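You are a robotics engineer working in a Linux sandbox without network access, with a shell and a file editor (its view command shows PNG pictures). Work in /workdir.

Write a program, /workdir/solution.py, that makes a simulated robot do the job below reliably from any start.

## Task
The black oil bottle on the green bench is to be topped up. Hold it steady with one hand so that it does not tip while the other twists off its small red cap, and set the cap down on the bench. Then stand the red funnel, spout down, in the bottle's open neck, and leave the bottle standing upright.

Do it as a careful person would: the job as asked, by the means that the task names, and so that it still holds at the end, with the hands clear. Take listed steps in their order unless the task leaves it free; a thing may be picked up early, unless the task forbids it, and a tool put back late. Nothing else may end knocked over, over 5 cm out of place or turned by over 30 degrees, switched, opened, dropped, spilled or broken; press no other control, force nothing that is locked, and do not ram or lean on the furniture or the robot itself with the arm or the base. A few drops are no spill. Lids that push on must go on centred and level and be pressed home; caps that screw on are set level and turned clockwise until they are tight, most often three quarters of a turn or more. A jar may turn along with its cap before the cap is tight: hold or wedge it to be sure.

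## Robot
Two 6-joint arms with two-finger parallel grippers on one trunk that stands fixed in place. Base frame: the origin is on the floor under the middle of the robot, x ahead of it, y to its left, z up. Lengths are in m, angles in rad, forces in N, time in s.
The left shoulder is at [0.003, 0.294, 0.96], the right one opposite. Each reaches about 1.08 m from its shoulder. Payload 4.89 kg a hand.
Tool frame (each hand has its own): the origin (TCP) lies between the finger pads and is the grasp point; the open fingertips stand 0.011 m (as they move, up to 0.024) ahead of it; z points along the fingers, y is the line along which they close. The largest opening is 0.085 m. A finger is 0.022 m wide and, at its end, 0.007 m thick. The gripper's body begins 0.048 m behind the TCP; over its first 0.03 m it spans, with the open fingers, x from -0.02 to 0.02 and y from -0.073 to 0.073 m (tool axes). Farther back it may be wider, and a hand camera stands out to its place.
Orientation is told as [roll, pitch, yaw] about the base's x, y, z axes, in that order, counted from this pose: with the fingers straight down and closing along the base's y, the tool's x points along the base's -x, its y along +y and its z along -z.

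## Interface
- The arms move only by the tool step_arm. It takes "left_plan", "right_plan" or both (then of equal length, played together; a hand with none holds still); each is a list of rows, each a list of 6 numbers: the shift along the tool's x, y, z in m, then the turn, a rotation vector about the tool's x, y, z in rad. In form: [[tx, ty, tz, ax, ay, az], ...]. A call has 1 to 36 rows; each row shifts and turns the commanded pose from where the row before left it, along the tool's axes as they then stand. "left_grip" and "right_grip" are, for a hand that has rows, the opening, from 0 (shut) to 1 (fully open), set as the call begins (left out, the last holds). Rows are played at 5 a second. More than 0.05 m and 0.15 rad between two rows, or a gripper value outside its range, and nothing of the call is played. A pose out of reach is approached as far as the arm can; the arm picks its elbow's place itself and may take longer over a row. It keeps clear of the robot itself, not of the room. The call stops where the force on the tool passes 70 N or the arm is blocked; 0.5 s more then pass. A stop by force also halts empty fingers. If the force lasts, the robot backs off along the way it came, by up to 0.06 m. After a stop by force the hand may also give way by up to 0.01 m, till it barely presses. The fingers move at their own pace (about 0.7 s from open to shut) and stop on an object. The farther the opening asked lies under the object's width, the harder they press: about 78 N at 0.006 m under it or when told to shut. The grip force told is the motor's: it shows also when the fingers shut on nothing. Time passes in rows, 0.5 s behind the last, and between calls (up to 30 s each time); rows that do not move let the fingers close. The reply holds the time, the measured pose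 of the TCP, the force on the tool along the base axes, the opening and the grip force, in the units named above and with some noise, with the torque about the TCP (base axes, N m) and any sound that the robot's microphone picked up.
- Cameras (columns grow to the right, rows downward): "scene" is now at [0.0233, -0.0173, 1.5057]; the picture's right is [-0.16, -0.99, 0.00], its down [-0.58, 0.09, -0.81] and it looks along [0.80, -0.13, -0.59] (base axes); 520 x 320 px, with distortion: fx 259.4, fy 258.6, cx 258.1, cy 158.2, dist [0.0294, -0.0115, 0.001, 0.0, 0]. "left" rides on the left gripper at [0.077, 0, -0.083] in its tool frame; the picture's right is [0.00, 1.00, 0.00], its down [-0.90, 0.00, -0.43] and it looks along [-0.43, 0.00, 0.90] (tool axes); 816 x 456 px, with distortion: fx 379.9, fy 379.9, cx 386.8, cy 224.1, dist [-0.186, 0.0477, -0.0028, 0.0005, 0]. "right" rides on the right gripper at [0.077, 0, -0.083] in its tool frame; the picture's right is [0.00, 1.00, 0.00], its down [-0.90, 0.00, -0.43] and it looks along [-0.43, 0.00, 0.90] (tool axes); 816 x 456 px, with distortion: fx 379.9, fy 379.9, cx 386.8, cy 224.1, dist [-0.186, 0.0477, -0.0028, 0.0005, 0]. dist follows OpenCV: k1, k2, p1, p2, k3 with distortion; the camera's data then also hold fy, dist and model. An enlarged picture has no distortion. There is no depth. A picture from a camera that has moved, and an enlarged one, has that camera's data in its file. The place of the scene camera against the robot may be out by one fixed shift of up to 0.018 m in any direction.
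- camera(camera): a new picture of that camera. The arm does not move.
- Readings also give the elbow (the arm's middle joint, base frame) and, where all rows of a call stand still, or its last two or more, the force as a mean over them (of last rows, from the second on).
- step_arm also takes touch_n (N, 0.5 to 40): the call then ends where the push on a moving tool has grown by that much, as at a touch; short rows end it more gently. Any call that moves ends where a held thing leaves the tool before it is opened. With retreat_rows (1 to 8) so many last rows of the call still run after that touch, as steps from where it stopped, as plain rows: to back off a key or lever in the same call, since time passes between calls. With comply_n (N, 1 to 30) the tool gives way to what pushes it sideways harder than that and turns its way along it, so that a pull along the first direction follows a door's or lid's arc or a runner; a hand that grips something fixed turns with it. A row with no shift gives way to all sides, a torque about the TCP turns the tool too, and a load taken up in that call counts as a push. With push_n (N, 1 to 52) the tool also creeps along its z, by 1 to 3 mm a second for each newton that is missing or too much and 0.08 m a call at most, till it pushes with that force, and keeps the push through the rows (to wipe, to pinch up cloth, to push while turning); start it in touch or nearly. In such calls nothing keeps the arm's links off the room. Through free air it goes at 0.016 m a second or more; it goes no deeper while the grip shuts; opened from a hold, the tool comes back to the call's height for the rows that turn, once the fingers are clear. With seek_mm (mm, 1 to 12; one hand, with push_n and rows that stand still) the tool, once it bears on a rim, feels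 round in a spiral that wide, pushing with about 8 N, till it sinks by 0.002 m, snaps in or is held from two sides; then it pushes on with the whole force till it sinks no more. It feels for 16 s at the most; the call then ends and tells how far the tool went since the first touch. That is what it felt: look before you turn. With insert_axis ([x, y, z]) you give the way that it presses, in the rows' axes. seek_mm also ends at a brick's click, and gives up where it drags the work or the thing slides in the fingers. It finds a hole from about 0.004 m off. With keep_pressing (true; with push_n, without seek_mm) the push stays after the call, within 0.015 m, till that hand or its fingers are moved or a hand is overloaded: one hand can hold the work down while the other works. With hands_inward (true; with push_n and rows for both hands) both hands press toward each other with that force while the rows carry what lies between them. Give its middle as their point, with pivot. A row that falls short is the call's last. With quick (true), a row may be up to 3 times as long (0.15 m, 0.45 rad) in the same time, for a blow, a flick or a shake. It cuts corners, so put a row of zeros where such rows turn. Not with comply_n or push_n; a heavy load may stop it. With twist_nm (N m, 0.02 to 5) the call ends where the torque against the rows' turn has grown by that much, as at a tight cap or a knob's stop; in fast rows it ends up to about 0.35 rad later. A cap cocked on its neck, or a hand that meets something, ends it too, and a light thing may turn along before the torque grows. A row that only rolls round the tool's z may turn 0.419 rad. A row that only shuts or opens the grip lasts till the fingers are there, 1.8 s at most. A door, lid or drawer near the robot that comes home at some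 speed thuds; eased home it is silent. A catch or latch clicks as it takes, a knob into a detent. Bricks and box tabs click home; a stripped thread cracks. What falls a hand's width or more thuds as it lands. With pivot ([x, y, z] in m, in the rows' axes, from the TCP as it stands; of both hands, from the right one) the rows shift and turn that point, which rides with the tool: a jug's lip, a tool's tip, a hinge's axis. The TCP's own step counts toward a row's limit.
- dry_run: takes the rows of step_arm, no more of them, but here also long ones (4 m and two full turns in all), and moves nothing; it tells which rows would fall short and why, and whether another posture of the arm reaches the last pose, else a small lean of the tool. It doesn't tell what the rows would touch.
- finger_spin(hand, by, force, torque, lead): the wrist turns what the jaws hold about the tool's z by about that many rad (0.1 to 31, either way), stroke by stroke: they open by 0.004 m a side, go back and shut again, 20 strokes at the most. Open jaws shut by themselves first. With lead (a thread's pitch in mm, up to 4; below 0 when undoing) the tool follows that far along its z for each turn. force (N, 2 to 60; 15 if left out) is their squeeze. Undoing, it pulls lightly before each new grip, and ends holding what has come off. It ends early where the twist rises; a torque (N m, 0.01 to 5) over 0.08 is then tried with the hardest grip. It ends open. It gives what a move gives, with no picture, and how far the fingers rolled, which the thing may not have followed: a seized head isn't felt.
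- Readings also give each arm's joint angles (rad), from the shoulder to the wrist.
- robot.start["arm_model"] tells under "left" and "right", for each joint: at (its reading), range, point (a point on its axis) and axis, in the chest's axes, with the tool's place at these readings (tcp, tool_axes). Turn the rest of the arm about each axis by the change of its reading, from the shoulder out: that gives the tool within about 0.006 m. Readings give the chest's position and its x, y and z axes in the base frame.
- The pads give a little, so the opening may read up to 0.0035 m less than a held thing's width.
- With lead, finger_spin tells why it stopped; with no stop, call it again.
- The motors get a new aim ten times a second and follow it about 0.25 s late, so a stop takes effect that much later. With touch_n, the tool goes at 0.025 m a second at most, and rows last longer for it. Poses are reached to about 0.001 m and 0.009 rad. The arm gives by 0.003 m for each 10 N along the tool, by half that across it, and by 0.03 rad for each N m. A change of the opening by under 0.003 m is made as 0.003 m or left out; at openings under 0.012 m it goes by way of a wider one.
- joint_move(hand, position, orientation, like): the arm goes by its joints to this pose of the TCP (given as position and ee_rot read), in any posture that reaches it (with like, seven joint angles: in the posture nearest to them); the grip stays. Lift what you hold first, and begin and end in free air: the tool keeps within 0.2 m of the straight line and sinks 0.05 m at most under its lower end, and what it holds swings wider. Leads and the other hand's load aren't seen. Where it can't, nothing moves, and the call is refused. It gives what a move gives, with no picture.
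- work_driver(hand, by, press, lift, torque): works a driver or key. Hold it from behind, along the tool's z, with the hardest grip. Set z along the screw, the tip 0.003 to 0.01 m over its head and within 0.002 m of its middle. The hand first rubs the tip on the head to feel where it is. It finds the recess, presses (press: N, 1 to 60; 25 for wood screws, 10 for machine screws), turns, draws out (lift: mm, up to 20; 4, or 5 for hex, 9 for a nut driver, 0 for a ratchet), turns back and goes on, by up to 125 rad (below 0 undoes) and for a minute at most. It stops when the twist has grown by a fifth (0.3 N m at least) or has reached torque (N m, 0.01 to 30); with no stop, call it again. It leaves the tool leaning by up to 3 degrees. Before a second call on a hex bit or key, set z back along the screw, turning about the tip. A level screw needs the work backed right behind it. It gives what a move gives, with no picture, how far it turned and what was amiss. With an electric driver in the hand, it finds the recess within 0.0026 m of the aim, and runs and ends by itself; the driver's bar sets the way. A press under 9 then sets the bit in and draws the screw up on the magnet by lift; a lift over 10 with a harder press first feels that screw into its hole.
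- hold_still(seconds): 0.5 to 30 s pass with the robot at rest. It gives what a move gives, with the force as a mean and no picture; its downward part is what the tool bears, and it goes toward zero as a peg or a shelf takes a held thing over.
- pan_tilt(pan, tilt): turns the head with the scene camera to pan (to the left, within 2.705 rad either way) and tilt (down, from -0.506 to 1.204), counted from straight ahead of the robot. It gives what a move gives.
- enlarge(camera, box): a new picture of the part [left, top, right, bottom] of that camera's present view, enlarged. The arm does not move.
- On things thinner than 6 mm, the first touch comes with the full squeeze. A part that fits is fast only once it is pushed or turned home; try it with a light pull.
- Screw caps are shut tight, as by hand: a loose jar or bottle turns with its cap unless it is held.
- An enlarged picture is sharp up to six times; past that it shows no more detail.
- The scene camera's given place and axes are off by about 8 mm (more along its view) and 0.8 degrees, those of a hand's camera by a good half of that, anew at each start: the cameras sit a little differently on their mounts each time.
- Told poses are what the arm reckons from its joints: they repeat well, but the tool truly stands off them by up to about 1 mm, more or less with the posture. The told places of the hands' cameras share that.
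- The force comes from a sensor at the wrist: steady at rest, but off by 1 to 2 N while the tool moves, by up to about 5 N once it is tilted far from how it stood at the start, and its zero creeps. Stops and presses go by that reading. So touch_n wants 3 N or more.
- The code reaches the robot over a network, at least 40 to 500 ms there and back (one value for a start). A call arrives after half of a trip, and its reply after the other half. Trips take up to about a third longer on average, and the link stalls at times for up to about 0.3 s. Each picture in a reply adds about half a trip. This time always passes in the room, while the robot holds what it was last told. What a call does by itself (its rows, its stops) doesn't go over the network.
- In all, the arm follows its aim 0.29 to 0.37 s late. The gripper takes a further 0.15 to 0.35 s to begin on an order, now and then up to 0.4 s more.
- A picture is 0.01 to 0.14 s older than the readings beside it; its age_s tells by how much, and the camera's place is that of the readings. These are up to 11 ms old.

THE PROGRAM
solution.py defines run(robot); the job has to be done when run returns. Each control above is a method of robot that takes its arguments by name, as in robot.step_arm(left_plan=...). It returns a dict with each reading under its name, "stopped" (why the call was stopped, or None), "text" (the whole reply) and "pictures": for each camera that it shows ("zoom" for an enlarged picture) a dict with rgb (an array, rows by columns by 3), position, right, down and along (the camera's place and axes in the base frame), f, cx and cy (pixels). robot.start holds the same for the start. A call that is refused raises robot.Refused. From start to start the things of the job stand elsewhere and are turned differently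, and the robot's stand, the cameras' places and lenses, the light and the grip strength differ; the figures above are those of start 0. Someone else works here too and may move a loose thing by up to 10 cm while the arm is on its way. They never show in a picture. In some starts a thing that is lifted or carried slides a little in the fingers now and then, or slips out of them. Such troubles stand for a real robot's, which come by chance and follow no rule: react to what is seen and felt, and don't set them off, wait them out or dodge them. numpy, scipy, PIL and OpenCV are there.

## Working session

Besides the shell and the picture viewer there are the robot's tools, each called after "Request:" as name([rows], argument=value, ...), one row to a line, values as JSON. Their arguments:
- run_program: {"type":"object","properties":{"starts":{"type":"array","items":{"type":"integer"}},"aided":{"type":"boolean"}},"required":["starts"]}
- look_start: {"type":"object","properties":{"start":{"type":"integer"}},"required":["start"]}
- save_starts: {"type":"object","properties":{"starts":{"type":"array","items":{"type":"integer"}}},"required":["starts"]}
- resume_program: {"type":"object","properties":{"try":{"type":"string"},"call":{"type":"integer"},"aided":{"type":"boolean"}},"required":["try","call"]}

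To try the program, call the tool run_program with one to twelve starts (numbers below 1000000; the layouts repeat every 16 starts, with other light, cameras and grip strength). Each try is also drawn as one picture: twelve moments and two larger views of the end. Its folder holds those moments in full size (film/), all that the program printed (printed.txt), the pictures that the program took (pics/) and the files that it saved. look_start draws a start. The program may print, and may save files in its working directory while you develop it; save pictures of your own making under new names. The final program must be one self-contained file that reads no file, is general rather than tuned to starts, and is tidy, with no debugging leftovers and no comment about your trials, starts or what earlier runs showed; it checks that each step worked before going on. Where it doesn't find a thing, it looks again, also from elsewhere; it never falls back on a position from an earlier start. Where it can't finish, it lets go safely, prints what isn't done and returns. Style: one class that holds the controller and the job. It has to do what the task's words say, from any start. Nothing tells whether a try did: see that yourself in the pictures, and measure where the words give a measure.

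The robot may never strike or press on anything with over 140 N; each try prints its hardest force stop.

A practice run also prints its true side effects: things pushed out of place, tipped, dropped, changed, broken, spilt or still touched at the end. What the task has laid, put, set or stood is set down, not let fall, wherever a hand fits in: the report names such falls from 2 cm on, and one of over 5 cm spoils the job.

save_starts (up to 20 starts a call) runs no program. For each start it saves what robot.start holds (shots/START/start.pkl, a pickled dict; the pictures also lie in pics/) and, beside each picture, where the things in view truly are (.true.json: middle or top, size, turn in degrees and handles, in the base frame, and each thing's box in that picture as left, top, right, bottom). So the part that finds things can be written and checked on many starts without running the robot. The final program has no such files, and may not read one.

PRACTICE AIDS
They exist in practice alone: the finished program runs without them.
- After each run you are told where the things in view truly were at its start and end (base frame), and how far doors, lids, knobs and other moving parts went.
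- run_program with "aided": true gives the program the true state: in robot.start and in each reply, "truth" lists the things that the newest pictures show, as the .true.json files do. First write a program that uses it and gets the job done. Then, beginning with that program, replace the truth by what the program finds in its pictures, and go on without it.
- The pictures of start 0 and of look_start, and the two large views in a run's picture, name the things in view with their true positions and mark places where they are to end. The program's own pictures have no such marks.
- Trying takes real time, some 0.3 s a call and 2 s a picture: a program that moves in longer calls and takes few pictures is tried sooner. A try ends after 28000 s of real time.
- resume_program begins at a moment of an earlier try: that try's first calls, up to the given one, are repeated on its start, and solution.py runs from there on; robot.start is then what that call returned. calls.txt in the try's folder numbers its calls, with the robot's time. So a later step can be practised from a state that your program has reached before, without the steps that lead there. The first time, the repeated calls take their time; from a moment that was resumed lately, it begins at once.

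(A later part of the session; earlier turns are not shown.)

View /workdir/pics/ortho.png

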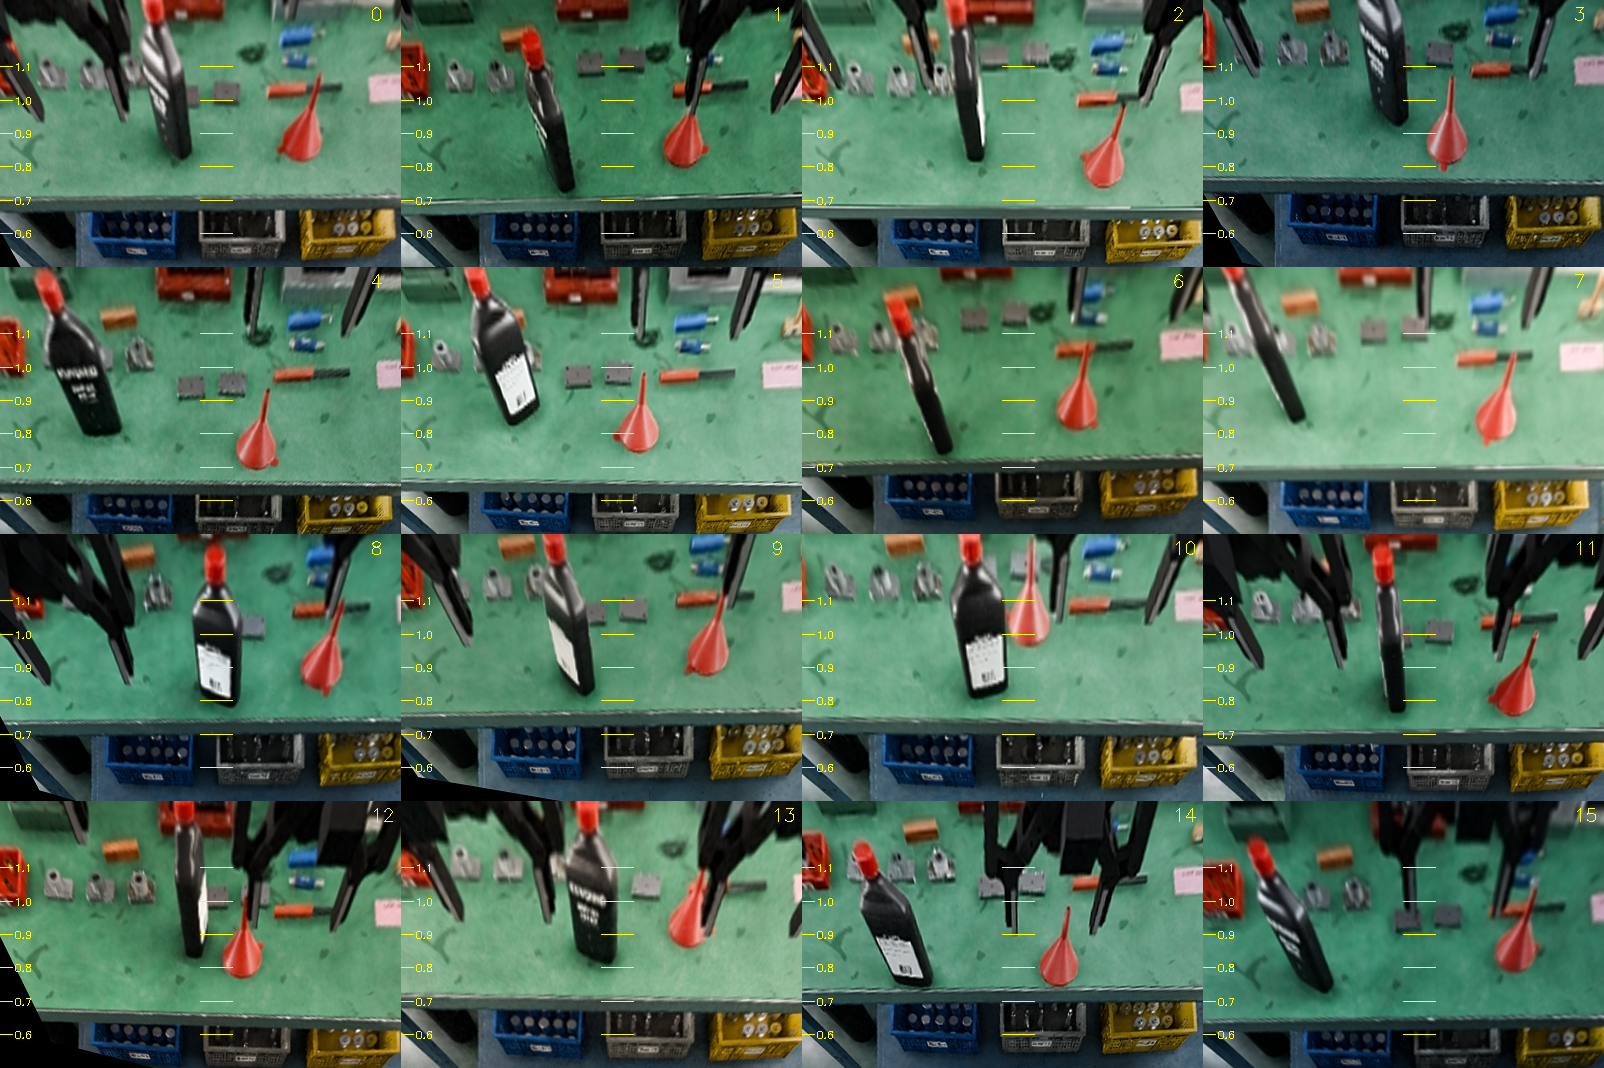

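```bash
cd /workdir; cat > dev/lib.py <<'E'
import numpy as np, pickle, cv2
from scipy.spatial.transform import Rotation as Rot
DOWN=np.diag([-1.,1.,-1.])
def unit(v): v=np.asarray(v,float); return v/np.linalg.norm(v)
def rotv(v): return Rot.from_rotvec(v).as_matrix()
def rz(a): return rotv([0,0,a])
def from_rpy(a): return Rot.from_euler('xyz',a).as_matrix()@DOWN
def to_rpy(R): return Rot.from_matrix(R@DOWN).as_euler('xyz')
def aim(az,dip,roll=0.):
    """tool z heading az, dip below the horizontal; roll 0: camera on top"""
    z=np.array([np.cos(az)*np.cos(dip),np.sin(az)*np.cos(dip),-np.sin(dip)])
    y=np.array([np.sin(az),-np.cos(az),0.])
    return np.column_stack([np.cross(y,z),y,z])@rz(roll)
def wrap(a): return (a+np.pi)%(2*np.pi)-np.pi
BASE=np.array([0.06,0.42,0.96]); L1,L2,D4,D5,D6=0.425,0.392,0.134,0.1,0.242
MIR=np.diag([1.,-1.,1.])
def ik(hand,p,R,flip=1):
    """returns q (7), stretch (wrist distance), wrist1 point, W ; None if impossible"""
    if hand=='right': p=MIR@p; R=MIR@R@MIR
    z=R[:,2]; W=p-D6*z-BASE; r=np.hypot(W[0],W[1])
    if r<D4+0.01: return None
    az=np.arctan2(W[1],W[0])+np.arcsin(D4/r)
    u=np.array([np.cos(az),np.sin(az),0]); n=np.array([-np.sin(az),np.cos(az),0])
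    e=np.cross(z,n); s=np.linalg.norm(e)
    if s<1e-3: return None
    e=flip*e/s
    q6=np.arctan2(flip*s,-z@n)
    w=W-D5*e; a,b=w@u,w[2]; d=np.hypot(a,b)
    c=(d*d-L1*L1-L2*L2)/(2*L1*L2)
    q4=np.arccos(np.clip(c,-1,1))
    q2=np.arctan2(a,b)-np.arctan2(L2*np.sin(q4),L1+L2*np.cos(q4))
    q5=q2+q4+np.pi/2-np.arctan2(e@u,e[2]); q5=(q5+1.335)%(2*np.pi)-1.335
    x=R[:,0]; q7=np.arctan2(np.cross(-e,x)@-z,-e@x)
    M=MIR if hand=='right' else np.eye(3)
    return np.array([-az,q2,0,q4,q5,q6,q7]),d,M@(w+BASE),M@(W+BASE)
def fk(model,q):
    R=np.eye(3); t=np.zeros(3)
    for at,pt,ax,qq in zip(model['at'],model['point'],model['axis'],q):
        Rj=rotv(np.array(ax)*(qq-at)); pt=np.array(pt)
        t=t+R@(pt-Rj@pt); R=R@Rj
    return R@np.array(model['tcp'])+t+[0,0,0.96],R@np.array(model['tool_axes']).T
def project(p,P):
    d=np.asarray(P)-p['position']; z=d@p['along']; x=d@p['right']/z; y=d@p['down']/z
    k1,k2,p1,p2,k3=p.get('dist',np.zeros(5)); r2=x*x+y*y; g=1+k1*r2+k2*r2*r2+k3*r2**3
    xd=x*g+2*p1*x*y+p2*(r2+2*x*x); yd=y*g+p1*(r2+2*y*y)+2*p2*x*y
    return np.stack([p['f']*xd+p['cx'],p.get('fy',p['f'])*yd+p['cy']],-1)
def rays(p,uv):
    uv=np.asarray(uv,float).reshape(-1,1,2)
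    K=np.array([[p['f'],0,p['cx']],[0,p.get('fy',p['f']),p['cy']],[0,0,1.]])
    xy=cv2.undistortPointsIter(uv,K,np.asarray(p.get('dist',np.zeros(5)),float),None,None,(cv2.TERM_CRITERIA_COUNT,30,0)).reshape(-1,2)
    d=xy[:,:1]*p['right']+xy[:,1:]*p['down']+p['along']
    return d/np.linalg.norm(d,axis=1,keepdims=True)
class Bot:
    def __init__(s,robot):
        s.r=robot; s.last=robot.start; s.truth={}; s.shots=[]; s.note(robot.start)
    def note(s,rep):
        if 'left_position' in rep: s.last=rep
        for t in rep.get('truth',[]) or []: s.truth[t['name']]=t
        return rep
    def pose(s,h): return np.array(s.last[h+'_position']),from_rpy(s.last[h+'_ee_rot'])
    def rows(s,p0,R0,p1,R1,v=0.04,w=0.12):
        rv=Rot.from_matrix(R0.T@R1).as_rotvec()
        n=int(max(1,np.ceil(np.linalg.norm(p1-p0)/v),np.ceil(np.linalg.norm(rv)/w)))
        return [list(map(float,np.r_[(R0@rotv(rv*i/n)).T@(p1-p0)/n,rv/n])) for i in range(n)]
    def go(s,h,p,R=None,v=0.04,w=0.12,grip=None,**kw):
        p0,R0=s.pose(h); R=R0 if R is None else R; p=np.asarray(p,float)
        rows=s.rows(p0,R0,p,R,v,w)
        while rows:
            a={h+'_plan':rows[:36]}; rows=rows[36:]
            if grip is not None: a[h+'_grip']=grip
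            rep=s.note(s.r.step_arm(**a,**kw))
            if rep['stopped']: print('STOP',rep['stopped']); break
        p1,R1=s.pose(h)
        print(h,'t',rep['t'],'err mm',np.round((p1-p)*1000,1),'rot',np.round(Rot.from_matrix(R.T@R1).magnitude(),3),'F',rep[h+'_ft_force'],'T',rep[h+'_torque'],'gap',rep[h+'_finger_gap'],rep[h+'_grasp_force'],'q',rep[h+'_joint angles'])
        return rep
    def grip(s,h,gap,n=1):
        rep=s.note(s.r.step_arm(**{h+'_plan':[[0.]*6]*n,h+'_grip':float(np.clip(gap/0.085,0,1))}))
        print(h,'grip',gap,'->',rep[h+'_finger_gap'],rep[h+'_grasp_force'],rep[h+'_ft_force'],rep[h+'_torque'],rep['stopped'])
        return rep
    def jmove(s,h,p,R,flip=1):
        q=ik(h,np.asarray(p,float),R,flip)[0]
        rep=s.note(s.r.joint_move(hand=h,position=list(map(float,p)),orientation=list(map(float,to_rpy(R))),like=list(map(float,q))))
        print(h,'jmove',np.round(q,3),'->',rep[h+'_joint angles'],rep['stopped'],rep['t'])
        return rep
    def shot(s,cam,box=None):
        rep=s.r.camera(camera=cam) if box is None else s.r.enlarge(camera=cam,box=[float(b) for b in box])
        s.note(rep); p=rep['pictures'][cam if box is None else 'zoom']
        s.shots.append(dict(p,cam=cam,truth=dict(s.truth))); return p
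    def save(s): pickle.dump(s.shots,open('shots.pkl','wb'))
E
cat > dev/t_kin.py <<'E'
import sys; sys.path.insert(0,'dev')
from lib import *
d=pickle.load(open('shots/0/start.pkl','rb'))
rng=np.random.default_rng(0)
for h in ('left','right'):
    m=d['arm_model'][h]
    print(ik(h,np.array(d[h+'_position']),from_rpy(d[h+'_ee_rot']))[0].round(3),m['at'])
    for k in range(5):
        q=np.array(m['at'])+rng.uniform(-.8,.8,7); q[2]=0; q[5]=rng.uniform(-2.5,2.5); q[6]=rng.uniform(-3,3)
        p,R=fk(m,q); print(q.round(2),(ik(h,p,R,np.sign(q[5]))[0]-q).round(3))
E
python3 dev/t_kin.py
```

```text
[ 0.425 -0.182  0.     1.42   1.239  1.572  0.425] [0.42412, -0.18221, 0.0, 1.41983, 1.23901, 1.5708, 0.42446]
[ 0.64 -0.55  0.    0.65  1.74  1.15  0.26] [-4.359  0.874  0.    -0.646  0.915  1.896 -0.789]
[1.12 0.32 0.   1.99 0.49 1.82 0.25] [ 0. -0.  0.  0. -0. -0.  0.]
[ 0.1  -0.31  0.    0.82  1.51 -0.58  2.98] [ 0.  0.  0. -0. -0.  0. -0.]
[ 1.19  0.11  0.    1.72  1.06  0.13 -1.14] [ 0.    -0.     0.     0.     0.001 -0.     0.001]
[ 0.4   0.44  0.    1.19  1.35 -0.81 -0.65] [ 0.  0.  0. -0. -0. -0.  0.]
[ 0.447 -0.1    0.     1.192  1.097  1.571  0.445] [0.44733, -0.09966, 0.0, 1.19189, 1.09659, 1.57062, 0.44558]
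[ 1.07 -0.54  0.    0.53  1.63  1.88 -2.65] [-4.205  0.779  0.    -0.526  3.238  0.438  3.223]
[ 0.19 -0.66  0.    1.67  0.67 -1.51 -2.46] [ 0.  0.  0. -0.  0. -0. -0.]
[ 0.58 -0.42  0.    0.71  1.8   0.65  2.56] [0.798 0.148 0.    0.005 0.175 0.798 0.041]
[ 0.35  0.63  0.    1.07  1.29 -0.2   1.55] [-0.     0.     0.    -0.    -0.001 -0.    -0.   ]
[ 0.44 -0.05  0.    1.06  1.47 -1.93  1.37] [-0. -0.  0. -0. -0. -0.  0.]
```

```bash
cd /workdir; cat > dev/e1.py <<'E'
def run(robot):
    b=Bot(robot); T=b.truth
    print(robot.start.keys())
    B=np.array(T['way oil bottle']['centre']); F=np.array(T['funnel']['centre'])
    R=aim(0.2,0.1); p=np.r_[F[:2],0.97]-0.2*R[:,2]
    rep=b.jmove('right',p,R,-1); print(rep['text']); print(rep.keys())
    rep=b.go('right',p); print(rep['text']); print(rep['pictures'].keys())
    pic=b.shot('right'); c=project(pic,F); print(c); b.shot('right',[c[0]-130,c[1]-110,c[0]+130,c[1]+110])
    R=aim(0.2,-0.0); p=np.r_[F[:2],0.93]-0.16*R[:,2]
    b.go('right',p,R)
    pic=b.shot('right'); c=project(pic,F); print(c); b.shot('right',[c[0]-130,c[1]-110,c[0]+130,c[1]+110])
    # bottle, wide face, from the left
    az=np.radians(27-90); R=aim(az,0.15); p=np.r_[B[:2],1.0]-0.2*R[:,2]
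    b.jmove('left',p+[0,0,0.15],R,-1); b.go('left',p,R)
    pic=b.shot('left'); c=project(pic,B); print(c); b.shot('left',[c[0]-150,max(0,c[1]-160),c[0]+150,c[1]+140])
    c=project(pic,B+[0,0,0.09]); b.shot('left',[c[0]-60,max(0,c[1]-50),c[0]+60,c[1]+60])
    b.go('right',np.r_[F[:2],1.0]-0.25*aim(0.2,0)[:,2])
    R=aim(np.radians(27),0.15); p=np.r_[B[:2],1.0]-0.22*R[:,2]
    b.go('right',p,R)
    pic=b.shot('right'); c=project(pic,B); print(c); b.shot('right',[c[0]-150,max(0,c[1]-160),c[0]+150,c[1]+140])
    b.shot('scene'); 
    b.save()
E
cat dev/lib.py dev/e1.py > solution.py
```

```text
(no output)
```

Request:
run_program(starts=[1], aided=true)

```text
start 1: the program ran to its end; ended at 19 s after 17 calls; force stops 0; side effects: none; picture: runs/003_start1/film.png
truly, at the start (base frame, m): way oil bottle middle [0.769, 0.174, 0.961], turned -153.0 degrees; funnel middle [0.84, -0.201, 0.912], turned -94.0 degrees; lid middle [0.769, 0.174, 1.065], turned -153.0 degrees
truly, at the end (base frame, m): way oil bottle middle [0.769, 0.174, 0.961], turned -153.0 degrees; funnel middle [0.84, -0.201, 0.912], turned -94.0 degrees; lid middle [0.769, 0.174, 1.065], turned -153.0 degrees; washed pump housing middle [1.05, 0.35, 0.865], turned -91.0 degrees
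]
right_finger_gap: 0.085
right_grasp_force: 0.1
right_joint angles: [-0.012, 0.164, 0.0, 2.152, 0.642, -1.354, -0.019]
right_elbow: [0.1289, -0.4141, 1.3789]
chest position: [-0.0001, -0.0001, 0.9601]
chest axes: [[1.0, 0.0, 0.0], [0.0, 1.0, 0.0], [0.0, 0.0, 1.0]]
head pan, tilt: [0.047, 0.721]
dict_keys(['stopped', 'text', 't', 'left_position', 'left_ee_rot', 'left_ft_force', 'left_torque', 'left_finger_gap', 'left_grasp_force', 'left_joint angles', 'left_elbow', 'right_position', 'right_ee_rot', 'right_ft_force', 'right_torque', 'right_finger_gap', 'right_grasp_force', 'right_joint angles', 'right_elbow', 'chest position', 'chest axes', 'head pan, tilt', 'truth', 'pictures'])
right t 5.3 err mm [-0.3  0.  -0.1] rot 0.008 F [-4.2, 2.0, 4.7] T [-0.06, 0.64, -0.39] gap 0.085 0.0 q [-0.007, 0.164, 0.0, 2.152, 0.646, -1.365, -0.017]
t: 5.3
left_position: [0.4019, 0.2519, 1.3011]
left_ee_rot: [0.0, 0.0, 0.0]
left_ft_force: [-0.2, 0.0, 0.2]
left_torque: [0.0, -0.05, 0.0]
left_finger_gap: 0.085
left_grasp_force: 0.0
left_joint angles: [0.098, -0.229, 0.0, 1.353, 1.122, 1.571, 0.098]
left_elbow: [-0.037, 0.4221, 1.374]
right_position: [0.6447, -0.2405, 0.9899]
right_ee_rot: [-0.035, 1.473, -2.978]
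right_ft_force: [-4.2, 2.0, 4.7]
right_torque: [-0.06, 0.64, -0.39]
right_finger_gap: 0.085
right_grasp_force: 0.0
right_joint angles: [-0.007, 0.164, 0.0, 2.152, 0.646, -1.365, -0.017]
right_elbow: [0.13, -0.4129, 1.379]
right joints allow a turn about the tool's z of: [2.967, -2.967]
chest position: [-0.0001, -0.0001, 0.9601]
chest axes: [[1.0, 0.0, 0.0], [0.0, 1.0, 0.0], [0.0, 0.0, 1.0]]
head pan, tilt: [0.047, 0.721]
dict_keys([])
[386.79578644 221.51371367]
right t 7.0 err mm [ 0.1 -0.2  0.6] rot 0.006 F [-4.1, 1.9, 5.1] T [-0.07, 0.76, -0.38] gap 0.085 0.0 q [0.014, 0.394, 0.0, 2.136, 0.953, -1.384, -0.003]
[386.73079733 196.46601838]
left jmove [-0.529  0.593  0.     1.322  4.69  -0.161 -1.941] -> [-0.531, 0.593, 0.0, 1.326, 4.684, -0.159, -1.95] None 12.4
left t 13.8 err mm [-0.4  1.6 75.1] rot 0.015 F [2.1, -2.8, 3.3] T [0.49, 0.35, 0.0] gap 0.085 0.0 q [-0.532, 0.677, 0.0, 1.419, 4.765, -0.162, -2.047]
[385.44858534 269.23080122]
right t 16.0 err mm [ 0.   0.5 -1.1] rot 0.003 F [-3.5, 1.7, 4.8] T [-0.04, 0.72, -0.36] gap 0.085 0.1 q [-0.04, 0.054, 0.0, 2.327, 0.805, -1.33, -0.003]
right t 18.7 err mm [-1.1  0.1  0.1] rot 0.007 F [-3.4, 1.8, 3.9] T [-0.2, 0.43, -0.43] gap 0.085 0.1 q [0.634, 0.347, 0.0, 1.737, 0.363, -1.735, 0.019]
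[386.66210329 191.27057408]
```

```bash
cd /workdir; ls -R runs/003_start1; head -30 runs/003_start1/printed.txt; cat runs/003_start1/calls.txt
```

```text
runs/003_start1:
calls.txt
film
film.png
pics
printed.txt
shots.pkl
solution.py

runs/003_start1/film:
00_0s.png
01_0s.png
02_5s.png
03_5s.png
04_12s.png
05_12s.png
06_19s.png
07_19s.png
08_19s.png
09_19s.png
10_19s.png
11_19s.png

runs/003_start1/pics:
000_left.json
000_left.png
000_right.json
000_right.png
000_scene.json
000_scene.png
004_right.json
004_right.png
005_zoom.json
005_zoom.png
007_right.json
007_right.png
008_zoom.json
008_zoom.png
012_left.json
012_left.png
013_zoom.json
013_zoom.png
014_zoom.json
014_zoom.png
018_right.json
018_right.png
019_zoom.json
019_zoom.png
020_scene.json
020_scene.png
dict_keys(['stopped', 'text', 't', 'left_position', 'left_ee_rot', 'left_ft_force', 'left_torque', 'left_finger_gap', 'left_grasp_force', 'left_joint angles', 'left_elbow', 'right_position', 'right_ee_rot', 'right_ft_force', 'right_torque', 'right_finger_gap', 'right_grasp_force', 'right_joint angles', 'right_elbow', 'chest position', 'chest axes', 'head pan, tilt', 'truth', 'pictures', 'arm_model'])
right jmove [-0.007  0.165  0.     2.15   0.642 -1.365 -0.021] -> [-0.012, 0.164, 0.0, 2.152, 0.642, -1.354, -0.019] None 4.3
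t: 4.3
left_position: [0.4019, 0.2518, 1.3011]
left_ee_rot: [0.0, 0.0, 0.0]
left_ft_force: [-0.3, 0.0, 0.2]
left_torque: [0.0, -0.04, 0.01]
left_finger_gap: 0.085
left_grasp_force: 0.0
left_joint angles: [0.098, -0.229, 0.0, 1.353, 1.122, 1.571, 0.098]
left_elbow: [-0.037, 0.4221, 1.374]
right_position: [0.6447, -0.2408, 0.9899]
right_ee_rot: [-0.032, 1.471, -2.967]
right_ft_force: [-3.8, 1.5, 5.0]
right_torque: [-0.07, 0.7, -0.32]
right_finger_gap: 0.085
right_grasp_force: 0.1
right_joint angles: [-0.012, 0.164, 0.0, 2.152, 0.642, -1.354, -0.019]
right_elbow: [0.1289, -0.4141, 1.3789]
chest position: [-0.0001, -0.0001, 0.9601]
chest axes: [[1.0, 0.0, 0.0], [0.0, 1.0, 0.0], [0.0, 0.0, 1.0]]
head pan, tilt: [0.047, 0.721]
dict_keys(['stopped', 'text', 't', 'left_position', 'left_ee_rot', 'left_ft_force', 'left_torque', 'left_finger_gap', 'left_grasp_force', 'left_joint angles', 'left_elbow', 'right_position', 'right_ee_rot', 'right_ft_force', 'right_torque', 'right_finger_gap', 'right_grasp_force', 'right_joint angles', 'right_elbow', 'chest position', 'chest axes', 'head pan, tilt', 'truth', 'pictures'])
right t 5.3 err mm [-0.3  0.  -0.1] rot 0.008 F [-4.2, 2.0, 4.7] T [-0.06, 0.64, -0.39] gap 0.085 0.0 q [-0.007, 0.164, 0.0, 2.152, 0.646, -1.365, -0.017]
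t: 5.3
left_position: [0.4019, 0.2519, 1.3011]
left_ee_rot: [0.0, 0.0, 0.0]
left_ft_force: [-0.2, 0.0, 0.2]
left_torque: [0.0, -0.05, 0.0]
left_finger_gap: 0.085
1 4.3 s joint_move
2 5.3 s step_arm
3 5.5 s camera
4 5.7 s enlarge
5 7.0 s step_arm
6 7.1 s camera
7 7.3 s enlarge
8 12.4 s joint_move
9 13.8 s step_arm
10 13.9 s camera
11 14.2 s enlarge
12 14.4 s enlarge
13 16.0 s step_arm
14 18.7 s step_arm
15 18.9 s camera
16 19.1 s enlarge
17 19.3 s camera
```

View /workdir/runs/003_start1/film.png

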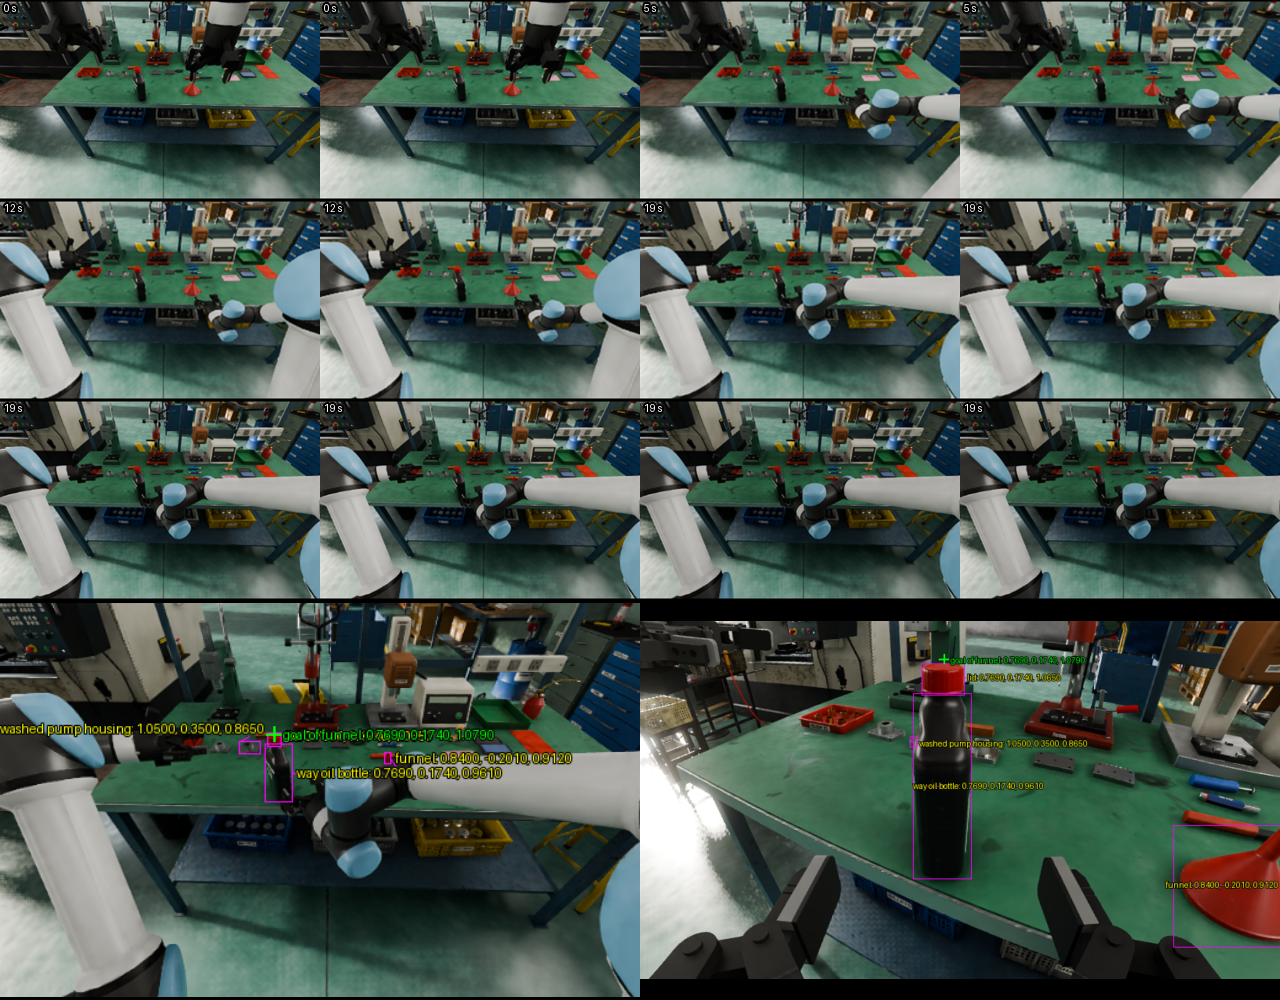

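```bash
cd /workdir; cat > dev/sheet.py <<'E'
import sys
from PIL import Image, ImageDraw
out,cols,w=sys.argv[1],int(sys.argv[2]),int(sys.argv[3]); fs=sys.argv[4:]
ims=[Image.open(f).convert('RGB') for f in fs]; print([i.size for i in ims][:12])
ims=[i.resize((w,int(i.height*w/i.width)),Image.LANCZOS) for i in ims]
for i,f in zip(ims,fs): ImageDraw.Draw(i).text((3,3),'/'.join(f.split('/')[1:]).replace('pics/',''),fill=(255,255,0))
rows=[ims[k:k+cols] for k in range(0,len(ims),cols)]
W=Image.new('RGB',(cols*w,sum(max(i.height for i in r) for r in rows))); y=0
for r in rows:
    for k,i in enumerate(r): W.paste(i,(k*w,y))
    y+=max(i.height for i in r)
W.save(out)
E
P=runs/003_start1/pics; python3 dev/sheet.py pics/s.png 3 560 $P/007_right.png $P/012_left.png $P/018_right.png $P/008_zoom.png $P/013_zoom.png $P/014_zoom.png; cat $P/008_zoom.json
```

```text
[(816, 456), (816, 456), (816, 456), (816, 453), (816, 453), (816, 453)]
{"position": [0.6023, -0.249, 1.0079], "right": [0.1987, -0.9801, 0.0023], "down": [-0.426, -0.0886, -0.9004], "along": [0.8826, 0.1779, -0.4352], "f": 750.3, "cx": 408.3, "cy": 283.9, "age_s": 0.045}
```

View /workdir/pics/s.png

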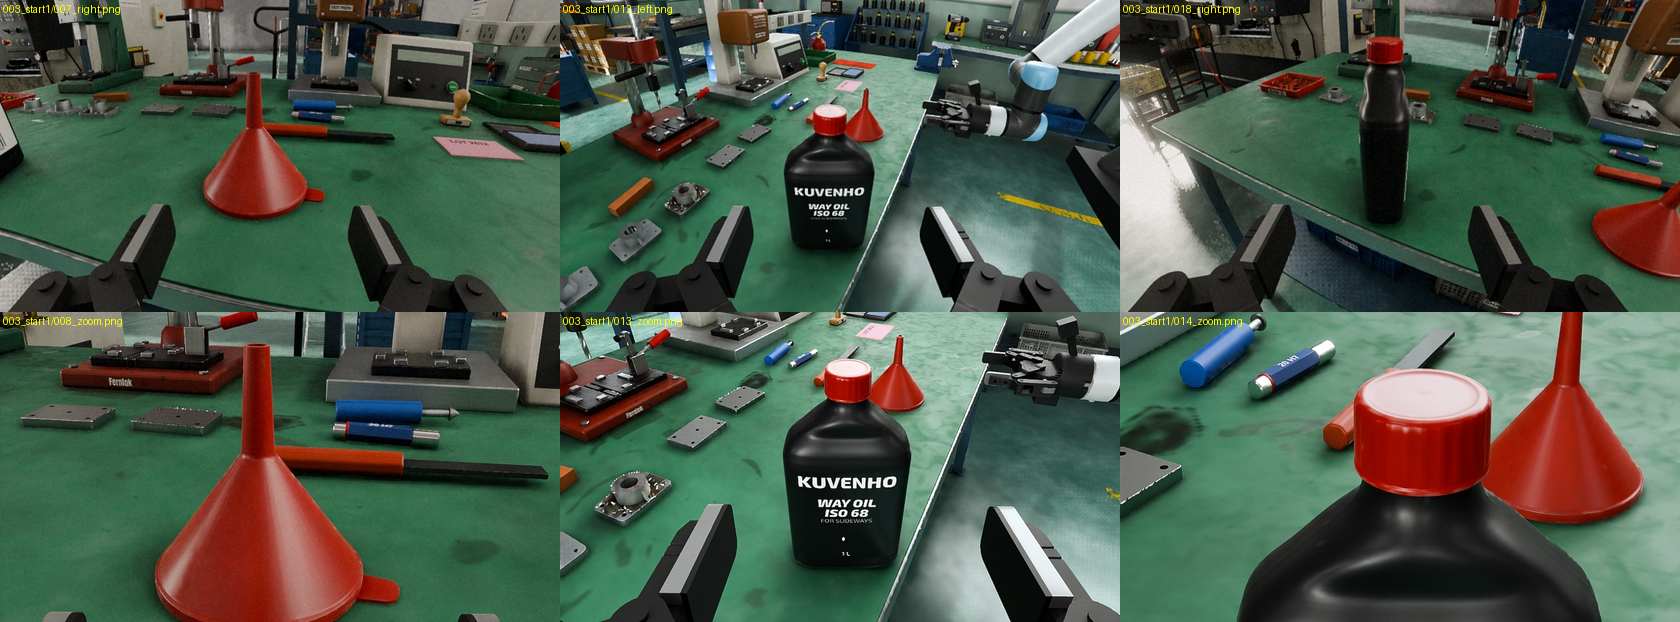

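```bash
cd /workdir; cat > dev/prof.py <<'E'
import sys; sys.path.insert(0,'dev')
from lib import *
from PIL import Image
S=pickle.load(open('runs/003_start1/shots.pkl','rb'))
def rect(p,c,half,z0,z1,res,az=None):
    d=np.r_[c[:2]-p['position'][:2],0]; d=unit(d) if az is None else np.array([np.cos(az),np.sin(az),0]); r=np.array([d[1],-d[0],0])
    A,Z=np.meshgrid(np.arange(-half,half,res),np.arange(z1,z0,-res))
    P=np.r_[c[:2],0]+A[...,None]*r+Z[...,None]*np.array([0,0,1.]); uv=project(p,P).astype(np.float32)
    im=cv2.remap(p['rgb'],uv[...,0],uv[...,1],cv2.INTER_CUBIC); im=(255*(im/255.)**0.7).astype(np.uint8)
    for z in np.arange(np.ceil(z0*100)/100,z1,0.01):
        y=int(round((z1-z)/res)); im[y:y+1,::4]=(255,255,0); cv2.putText(im,f'{z-0.85:.2f}',(0,y-2),0,0.35,(255,255,255))
    for a in np.arange(-0.08,0.081,0.01):
        x=int(round((a+half)/res)); 
        if 0<=x<im.shape[1]: im[::4,x]=(255,255,0) if abs(a)>1e-6 else (0,255,255)
    return im
F=np.array([0.84,-0.201]); B=np.array([0.769,0.174])
a=rect(S[3],F,0.085,0.82,1.09,0.0003); b=rect(S[5],B,0.07,0.82,1.09,0.0003,np.radians(-63)); c=rect(S[8],B,0.05,0.82,1.09,0.0003)
Image.fromarray(np.hstack([a,b,c])).save('pics/s.png')
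E
python3 dev/prof.py
```

```text
(no output)
```

View /workdir/pics/s.png

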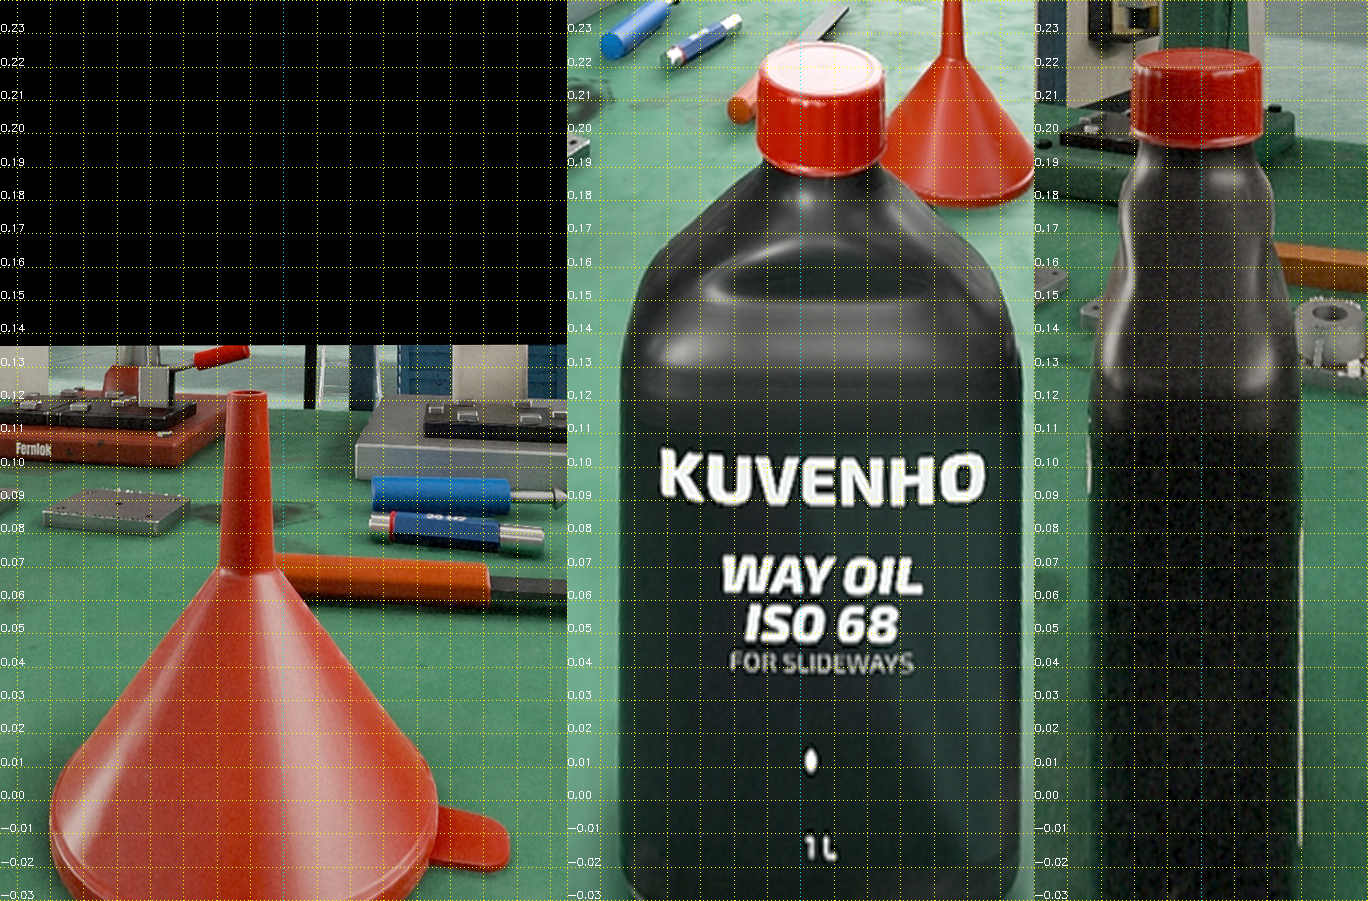

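```bash
cd /workdir; ls; cat > dev/e2.py <<'E'
def run(robot):
    b=Bot(robot); T=b.truth
    B=np.array(T['way oil bottle']['centre']); az=np.radians(T['way oil bottle']['yaw']%180)
    R=aim(az,0.1); z=R[:,2]; G=np.r_[B[:2],0.94]-0.025*z
    b.jmove('right',G-0.16*z+[0,0,0.05],R,-1)
    b.go('right',G-0.08*z,R); b.shot('right')
    b.go('right',G,R,v=0.02); 
    b.grip('right',0.055); b.shot('right')
    print(robot.hold_still(seconds=1)['text'])
    b.go('right',G+[0,0,0.01],R,v=0.005)
    print(robot.hold_still(seconds=1)['text'])
    b.go('right',G,R,v=0.005)
    print(robot.hold_still(seconds=1)['text'])
    C=np.r_[B[:2],1.067]
    b.go('left',C+[-0.03,0,0.1],DOWN); b.shot('left')
    b.go('left',C+[0,0,0.03],DOWN); b.shot('left')
    b.go('left',C,DOWN,v=0.01); b.shot('left'); b.shot('right')
    for k in range(3):
        rep=b.note(robot.finger_spin(hand='left',by=-6.3,force=40,torque=2.0,lead=-3)); print(rep['text']); print([k for k in rep])
        b.shot('right'); print(b.truth)
        if rep['left_grasp_force']>5: break
    b.go('left',b.pose('left')[0]+[0,0,0.05],v=0.01); b.shot('right'); b.shot('left')
    b.go('left',C+[-0.0,0.0,0.1]);  pic=b.shot('left')
    b.go('left',C+[-0.06,0.03,0.1]);  pic=b.shot('left'); c=project(pic,C); b.shot('left',[c[0]-70,c[1]-40,c[0]+70,c[1]+40])
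    b.save()
E
cat dev/lib.py dev/e2.py > solution.py
```

```text
dev
pics
runs
shots
solution.py
start0
```

Request:
run_program(starts=[1], aided=true)

```text
start 1: the program ran to its end; ended at 51 s after 28 calls; force stops 0; side effects: way oil bottle is still touched; picture: runs/004_start1/film.png
truly, at the start (base frame, m): way oil bottle middle [0.769, 0.174, 0.961], turned -153.0 degrees; funnel middle [0.84, -0.201, 0.912], turned -94.0 degrees; lid middle [0.769, 0.174, 1.065], turned -153.0 degrees
truly, at the end (base frame, m): way oil bottle middle [0.773, 0.176, 0.968], turned -152.0 degrees; funnel middle [0.84, -0.201, 0.912], turned -94.0 degrees; lid middle [0.792, 0.187, 1.07], turned -151.0 degrees; milled pump housing middle [1.05, 0.23, 0.865], turned -87.0 degrees; drilled adapter plate middle [1.088, 0.08, 0.855], turned -87.0 degrees; washed pump housing middle [1.05, 0.35, 0.865], turned -91.0 degrees; burred adapter plate middle [1.098, -0.04, 0.855], turned -94.0 degrees; washed pump housing middle [1.05, 0.47, 0.865], turned -95.0 degrees; oil stone middle [1.16, 0.29, 0.86], turned -80.0 degrees

right_joint angles: [0.583, 0.833, 0.0, 1.21, 0.384, -1.679, 0.007]
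right_elbow: [0.3191, -0.241, 1.2461]
chest position: [-0.0001, -0.0001, 0.9601]
chest axes: [[1.0, 0.0, 0.0], [0.0, 1.0, 0.0], [0.0, 0.0, 1.0]]
head pan, tilt: [0.047, 0.721]
fingers rolled: -0.297
strokes: 1
stopped: the grip shut on nothing
['stopped', 'text', 't', 'left_position', 'left_ee_rot', 'left_ft_force', 'left_mean force', 'left_torque', 'left_finger_gap', 'left_grasp_force', 'left_joint angles', 'left_elbow', 'right_position', 'right_ee_rot', 'right_ft_force', 'right_mean force', 'right_torque', 'right_finger_gap', 'right_grasp_force', 'right_joint angles', 'right_elbow', 'chest position', 'chest axes', 'head pan, tilt', 'fingers rolled', 'strokes', 'truth', 'pictures']
{'way oil bottle': {'name': 'way oil bottle', 'centre': [0.773, 0.176, 0.968], 'size': [0.117, 0.058, 0.223], 'yaw': -152.0, 'tilt': 12, 'foot_top_z': [0.846, 1.089]}, 'funnel': {'name': 'funnel', 'centre': [0.84, -0.201, 0.912], 'size': [0.135, 0.115, 0.125], 'yaw': -94.0, 'tilt': 0, 'foot_top_z': [0.85, 0.975]}, 'lid': {'name': 'lid', 'centre': [0.793, 0.187, 1.07], 'size': [0.04, 0.04, 0.022], 'yaw': -151.0, 'tilt': 12, 'foot_top_z': [1.055, 1.085]}, 'milled pump housing': {'name': 'milled pump housing', 'centre': [1.05, 0.23, 0.865], 'size': [0.08, 0.056, 0.03], 'yaw': -87.0, 'tilt': 0, 'foot_top_z': [0.85, 0.88]}, 'drilled adapter plate': {'name': 'drilled adapter plate', 'centre': [1.088, 0.08, 0.855], 'size': [0.08, 0.056, 0.01], 'yaw': -87.0, 'tilt': 0, 'foot_top_z': [0.85, 0.86]}, 'washed pump housing': {'name': 'washed pump housing', 'centre': [1.05, 0.47, 0.865], 'size': [0.08, 0.056, 0.03], 'yaw': -95.0, 'tilt': 0, 'foot_top_z': [0.85, 0.88]}, 'burred adapter plate': {'name': 'burred adapter plate', 'centre': [1.098, -0.04, 0.855], 'size': [0.08, 0.056, 0.01], 'yaw': -94.0, 'tilt':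 0, 'foot_top_z': [0.85, 0.86]}, 'oil stone': {'name': 'oil stone', 'centre': [1.16, 0.29, 0.86], 'size': [0.1, 0.025, 0.02], 'yaw': -80.0, 'tilt': 0, 'foot_top_z': [0.85, 0.87]}}
left t 47.5 err mm [-0.7  0.2 -0.7] rot 0.001 F [-0.4, 0.3, 0.0] T [-0.04, -0.05, -0.03] gap 0.0 48.5 q [0.157, 0.607, 0.0, 0.81, 1.424, 1.569, 0.496]
left t 49.2 err mm [ 0.3  0.4 -0.4] rot 0.0 F [-0.5, 0.0, 0.0] T [0.0, -0.06, -0.01] gap 0.0 49.0 q [0.154, 0.663, 0.0, 0.616, 1.285, 1.569, 0.492]
left t 50.7 err mm [ 0.2  0.1 -0.1] rot 0.002 F [-0.5, 0.3, 0.0] T [-0.03, -0.05, 0.0] gap 0.0 48.8 q [0.124, 0.443, 0.0, 0.962, 1.412, 1.567, 0.463]
```

```bash
cd /workdir; grep -v -E "chest|head pan|elbow|joint angles|^\['stop|^\{" runs/004_start1/printed.txt | head -100; ls runs/004_start1/pics/*.png
```

```text
right jmove [ 0.621  0.443  0.     1.698  0.47  -1.72   0.015] -> [0.62, 0.443, 0.0, 1.698, 0.469, -1.717, 0.014] None 4.7
right t 6.1 err mm [0.2 0.  0. ] rot 0.003 F [-3.9, 2.0, 4.6] T [-0.23, 0.55, -0.49] gap 0.085 0.0 q [0.6, 0.668, 0.0, 1.497, 0.494, -1.698, 0.012]
right t 7.9 err mm [ 0.3 -0.8  0.7] rot 0.001 F [-4.2, 1.7, 4.8] T [-0.24, 0.56, -0.47] gap 0.085 0.1 q [0.583, 0.836, 0.0, 1.206, 0.37, -1.682, 0.01]
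right grip 0.055 -> 0.0566 7.3 [-5.0, 3.1, 5.3] [-0.25, 0.53, -0.42] None
t: 11.4
left_position: [0.4019, 0.2519, 1.3011]
left_ee_rot: [0.0, 0.0, 0.0]
left_ft_force: [-0.4, -0.1, 0.0]
left_mean force: [-0.34, 0.17, 0.13]
left_torque: [0.02, -0.04, 0.0]
left_finger_gap: 0.085
left_grasp_force: 0.0
right_position: [0.7468, 0.1621, 0.9433]
right_ee_rot: [0.016, 1.471, -2.662]
right_ft_force: [-4.7, 3.3, 5.2]
right_mean force: [-4.86, 3.21, 5.37]
right_torque: [-0.22, 0.5, -0.39]
right_finger_gap: 0.0566
right_grasp_force: 8.1
right t 12.8 err mm [ 0.1  0.4 -0.9] rot 0.007 F [-3.8, 1.8, -3.7] T [-0.3, 0.66, -0.47] gap 0.0566 8.0 q [0.585, 0.827, 0.0, 1.196, 0.351, -1.681, 0.017]
t: 14.4
left_position: [0.4022, 0.2519, 1.301]
left_ee_rot: [0.0, 0.0, 0.0]
left_ft_force: [-0.5, 0.2, 0.3]
left_mean force: [-0.35, 0.13, 0.16]
left_torque: [-0.01, -0.06, 0.01]
left_finger_gap: 0.085
left_grasp_force: 0.0
right_position: [0.747, 0.1631, 0.952]
right_ee_rot: [-0.063, 1.468, -2.73]
right_ft_force: [-3.7, 1.9, -4.2]
right_mean force: [-3.92, 1.84, -4.14]
right_torque: [-0.3, 0.66, -0.47]
right_finger_gap: 0.0566
right_grasp_force: 7.3
right t 15.6 err mm [-0.5 -0.3  8.3] rot 0.02 F [-8.0, 0.8, 11.4] T [-0.09, 0.48, -0.48] gap 0.0566 8.0 q [0.583, 0.827, 0.0, 1.215, 0.391, -1.679, 0.012]
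t: 17.3
left_position: [0.4016, 0.2518, 1.3012]
left_ee_rot: [0.0, 0.0, 0.0]
left_ft_force: [-0.3, -0.1, 0.1]
left_mean force: [-0.3, 0.17, 0.14]
left_torque: [0.01, -0.03, 0.0]
left_finger_gap: 0.085
left_grasp_force: 0.1
right_position: [0.7463, 0.1624, 0.9507]
right_ee_rot: [-0.052, 1.492, -2.719]
right_ft_force: [-8.1, 0.8, 11.6]
right_mean force: [-8.01, 0.69, 11.64]
right_torque: [-0.1, 0.46, -0.48]
right_finger_gap: 0.0569
right_grasp_force: 7.9
left t 20.1 err mm [-0.8 -0.6 -0.3] rot 0.003 F [-0.2, -0.1, 0.1] T [0.0, -0.03, 0.01] gap 0.085 0.1 q [0.162, 0.569, 0.0, 0.77, 1.335, 1.571, 0.162]
left t 21.7 err mm [0.3 0.2 0.1] rot 0.002 F [-0.3, 0.2, 0.5] T [-0.02, -0.04, 0.02] gap 0.085 0.2 q [0.154, 0.625, 0.0, 0.857, 1.482, 1.571, 0.154]
left t 23.5 err mm [-0.2  0.2  0.5] rot 0.0 F [-0.3, -0.3, 0.7] T [0.05, -0.03, 0.02] gap 0.085 0.0 q [0.154, 0.618, 0.0, 0.944, 1.562, 1.571, 0.154]
t: 45.3
left_position: [0.7621, 0.1728, 1.0783]
left_ee_rot: [-0.005, -0.004, 0.338]
left_ft_force: [-0.9, -0.6, 0.5]
left_mean force: [-1.3, -1.03, 1.43]
left_torque: [-0.01, -0.01, 0.0]
left_finger_gap: 0.0
left_grasp_force: 48.8
right_position: [0.7475, 0.1631, 0.9476]
right_ee_rot: [0.023, 1.485, -2.644]
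right_ft_force: [-4.3, 2.0, 3.0]
right_mean force: [-4.36, 2.63, 8.11]
right_torque: [-0.26, 0.59, -0.48]
right_finger_gap: 0.0566
right_grasp_force: 12.1
fingers rolled: -0.297
strokes: 1
stopped: the grip shut on nothing
left t 47.5 err mm [-0.7  0.2 -0.7] rot 0.001 F [-0.4, 0.3, 0.0] T [-0.04, -0.05, -0.03] gap 0.0 48.5 q [0.157, 0.607, 0.0, 0.81, 1.424, 1.569, 0.496]
left t 49.2 err mm [ 0.3  0.4 -0.4] rot 0.0 F [-0.5, 0.0, 0.0] T [0.0, -0.06, -0.01] gap 0.0 49.0 q [0.154, 0.663, 0.0, 0.616, 1.285, 1.569, 0.492]
left t 50.7 err mm [ 0.2  0.1 -0.1] rot 0.002 F [-0.5, 0.3, 0.0] T [-0.03, -0.05, 0.0] gap 0.0 48.8 q [0.124, 0.443, 0.0, 0.962, 1.412, 1.567, 0.463]
runs/004_start1/pics/000_left.png
runs/004_start1/pics/000_right.png
runs/004_start1/pics/000_scene.png
runs/004_start1/pics/004_right.png
runs/004_start1/pics/007_right.png
runs/004_start1/pics/016_left.png
runs/004_start1/pics/018_left.png
runs/004_start1/pics/021_left.png
runs/004_start1/pics/022_right.png
runs/004_start1/pics/025_right.png
runs/004_start1/pics/027_right.png
runs/004_start1/pics/028_left.png
runs/004_start1/pics/030_left.png
runs/004_start1/pics/033_left.png
runs/004_start1/pics/034_zoom.png
```

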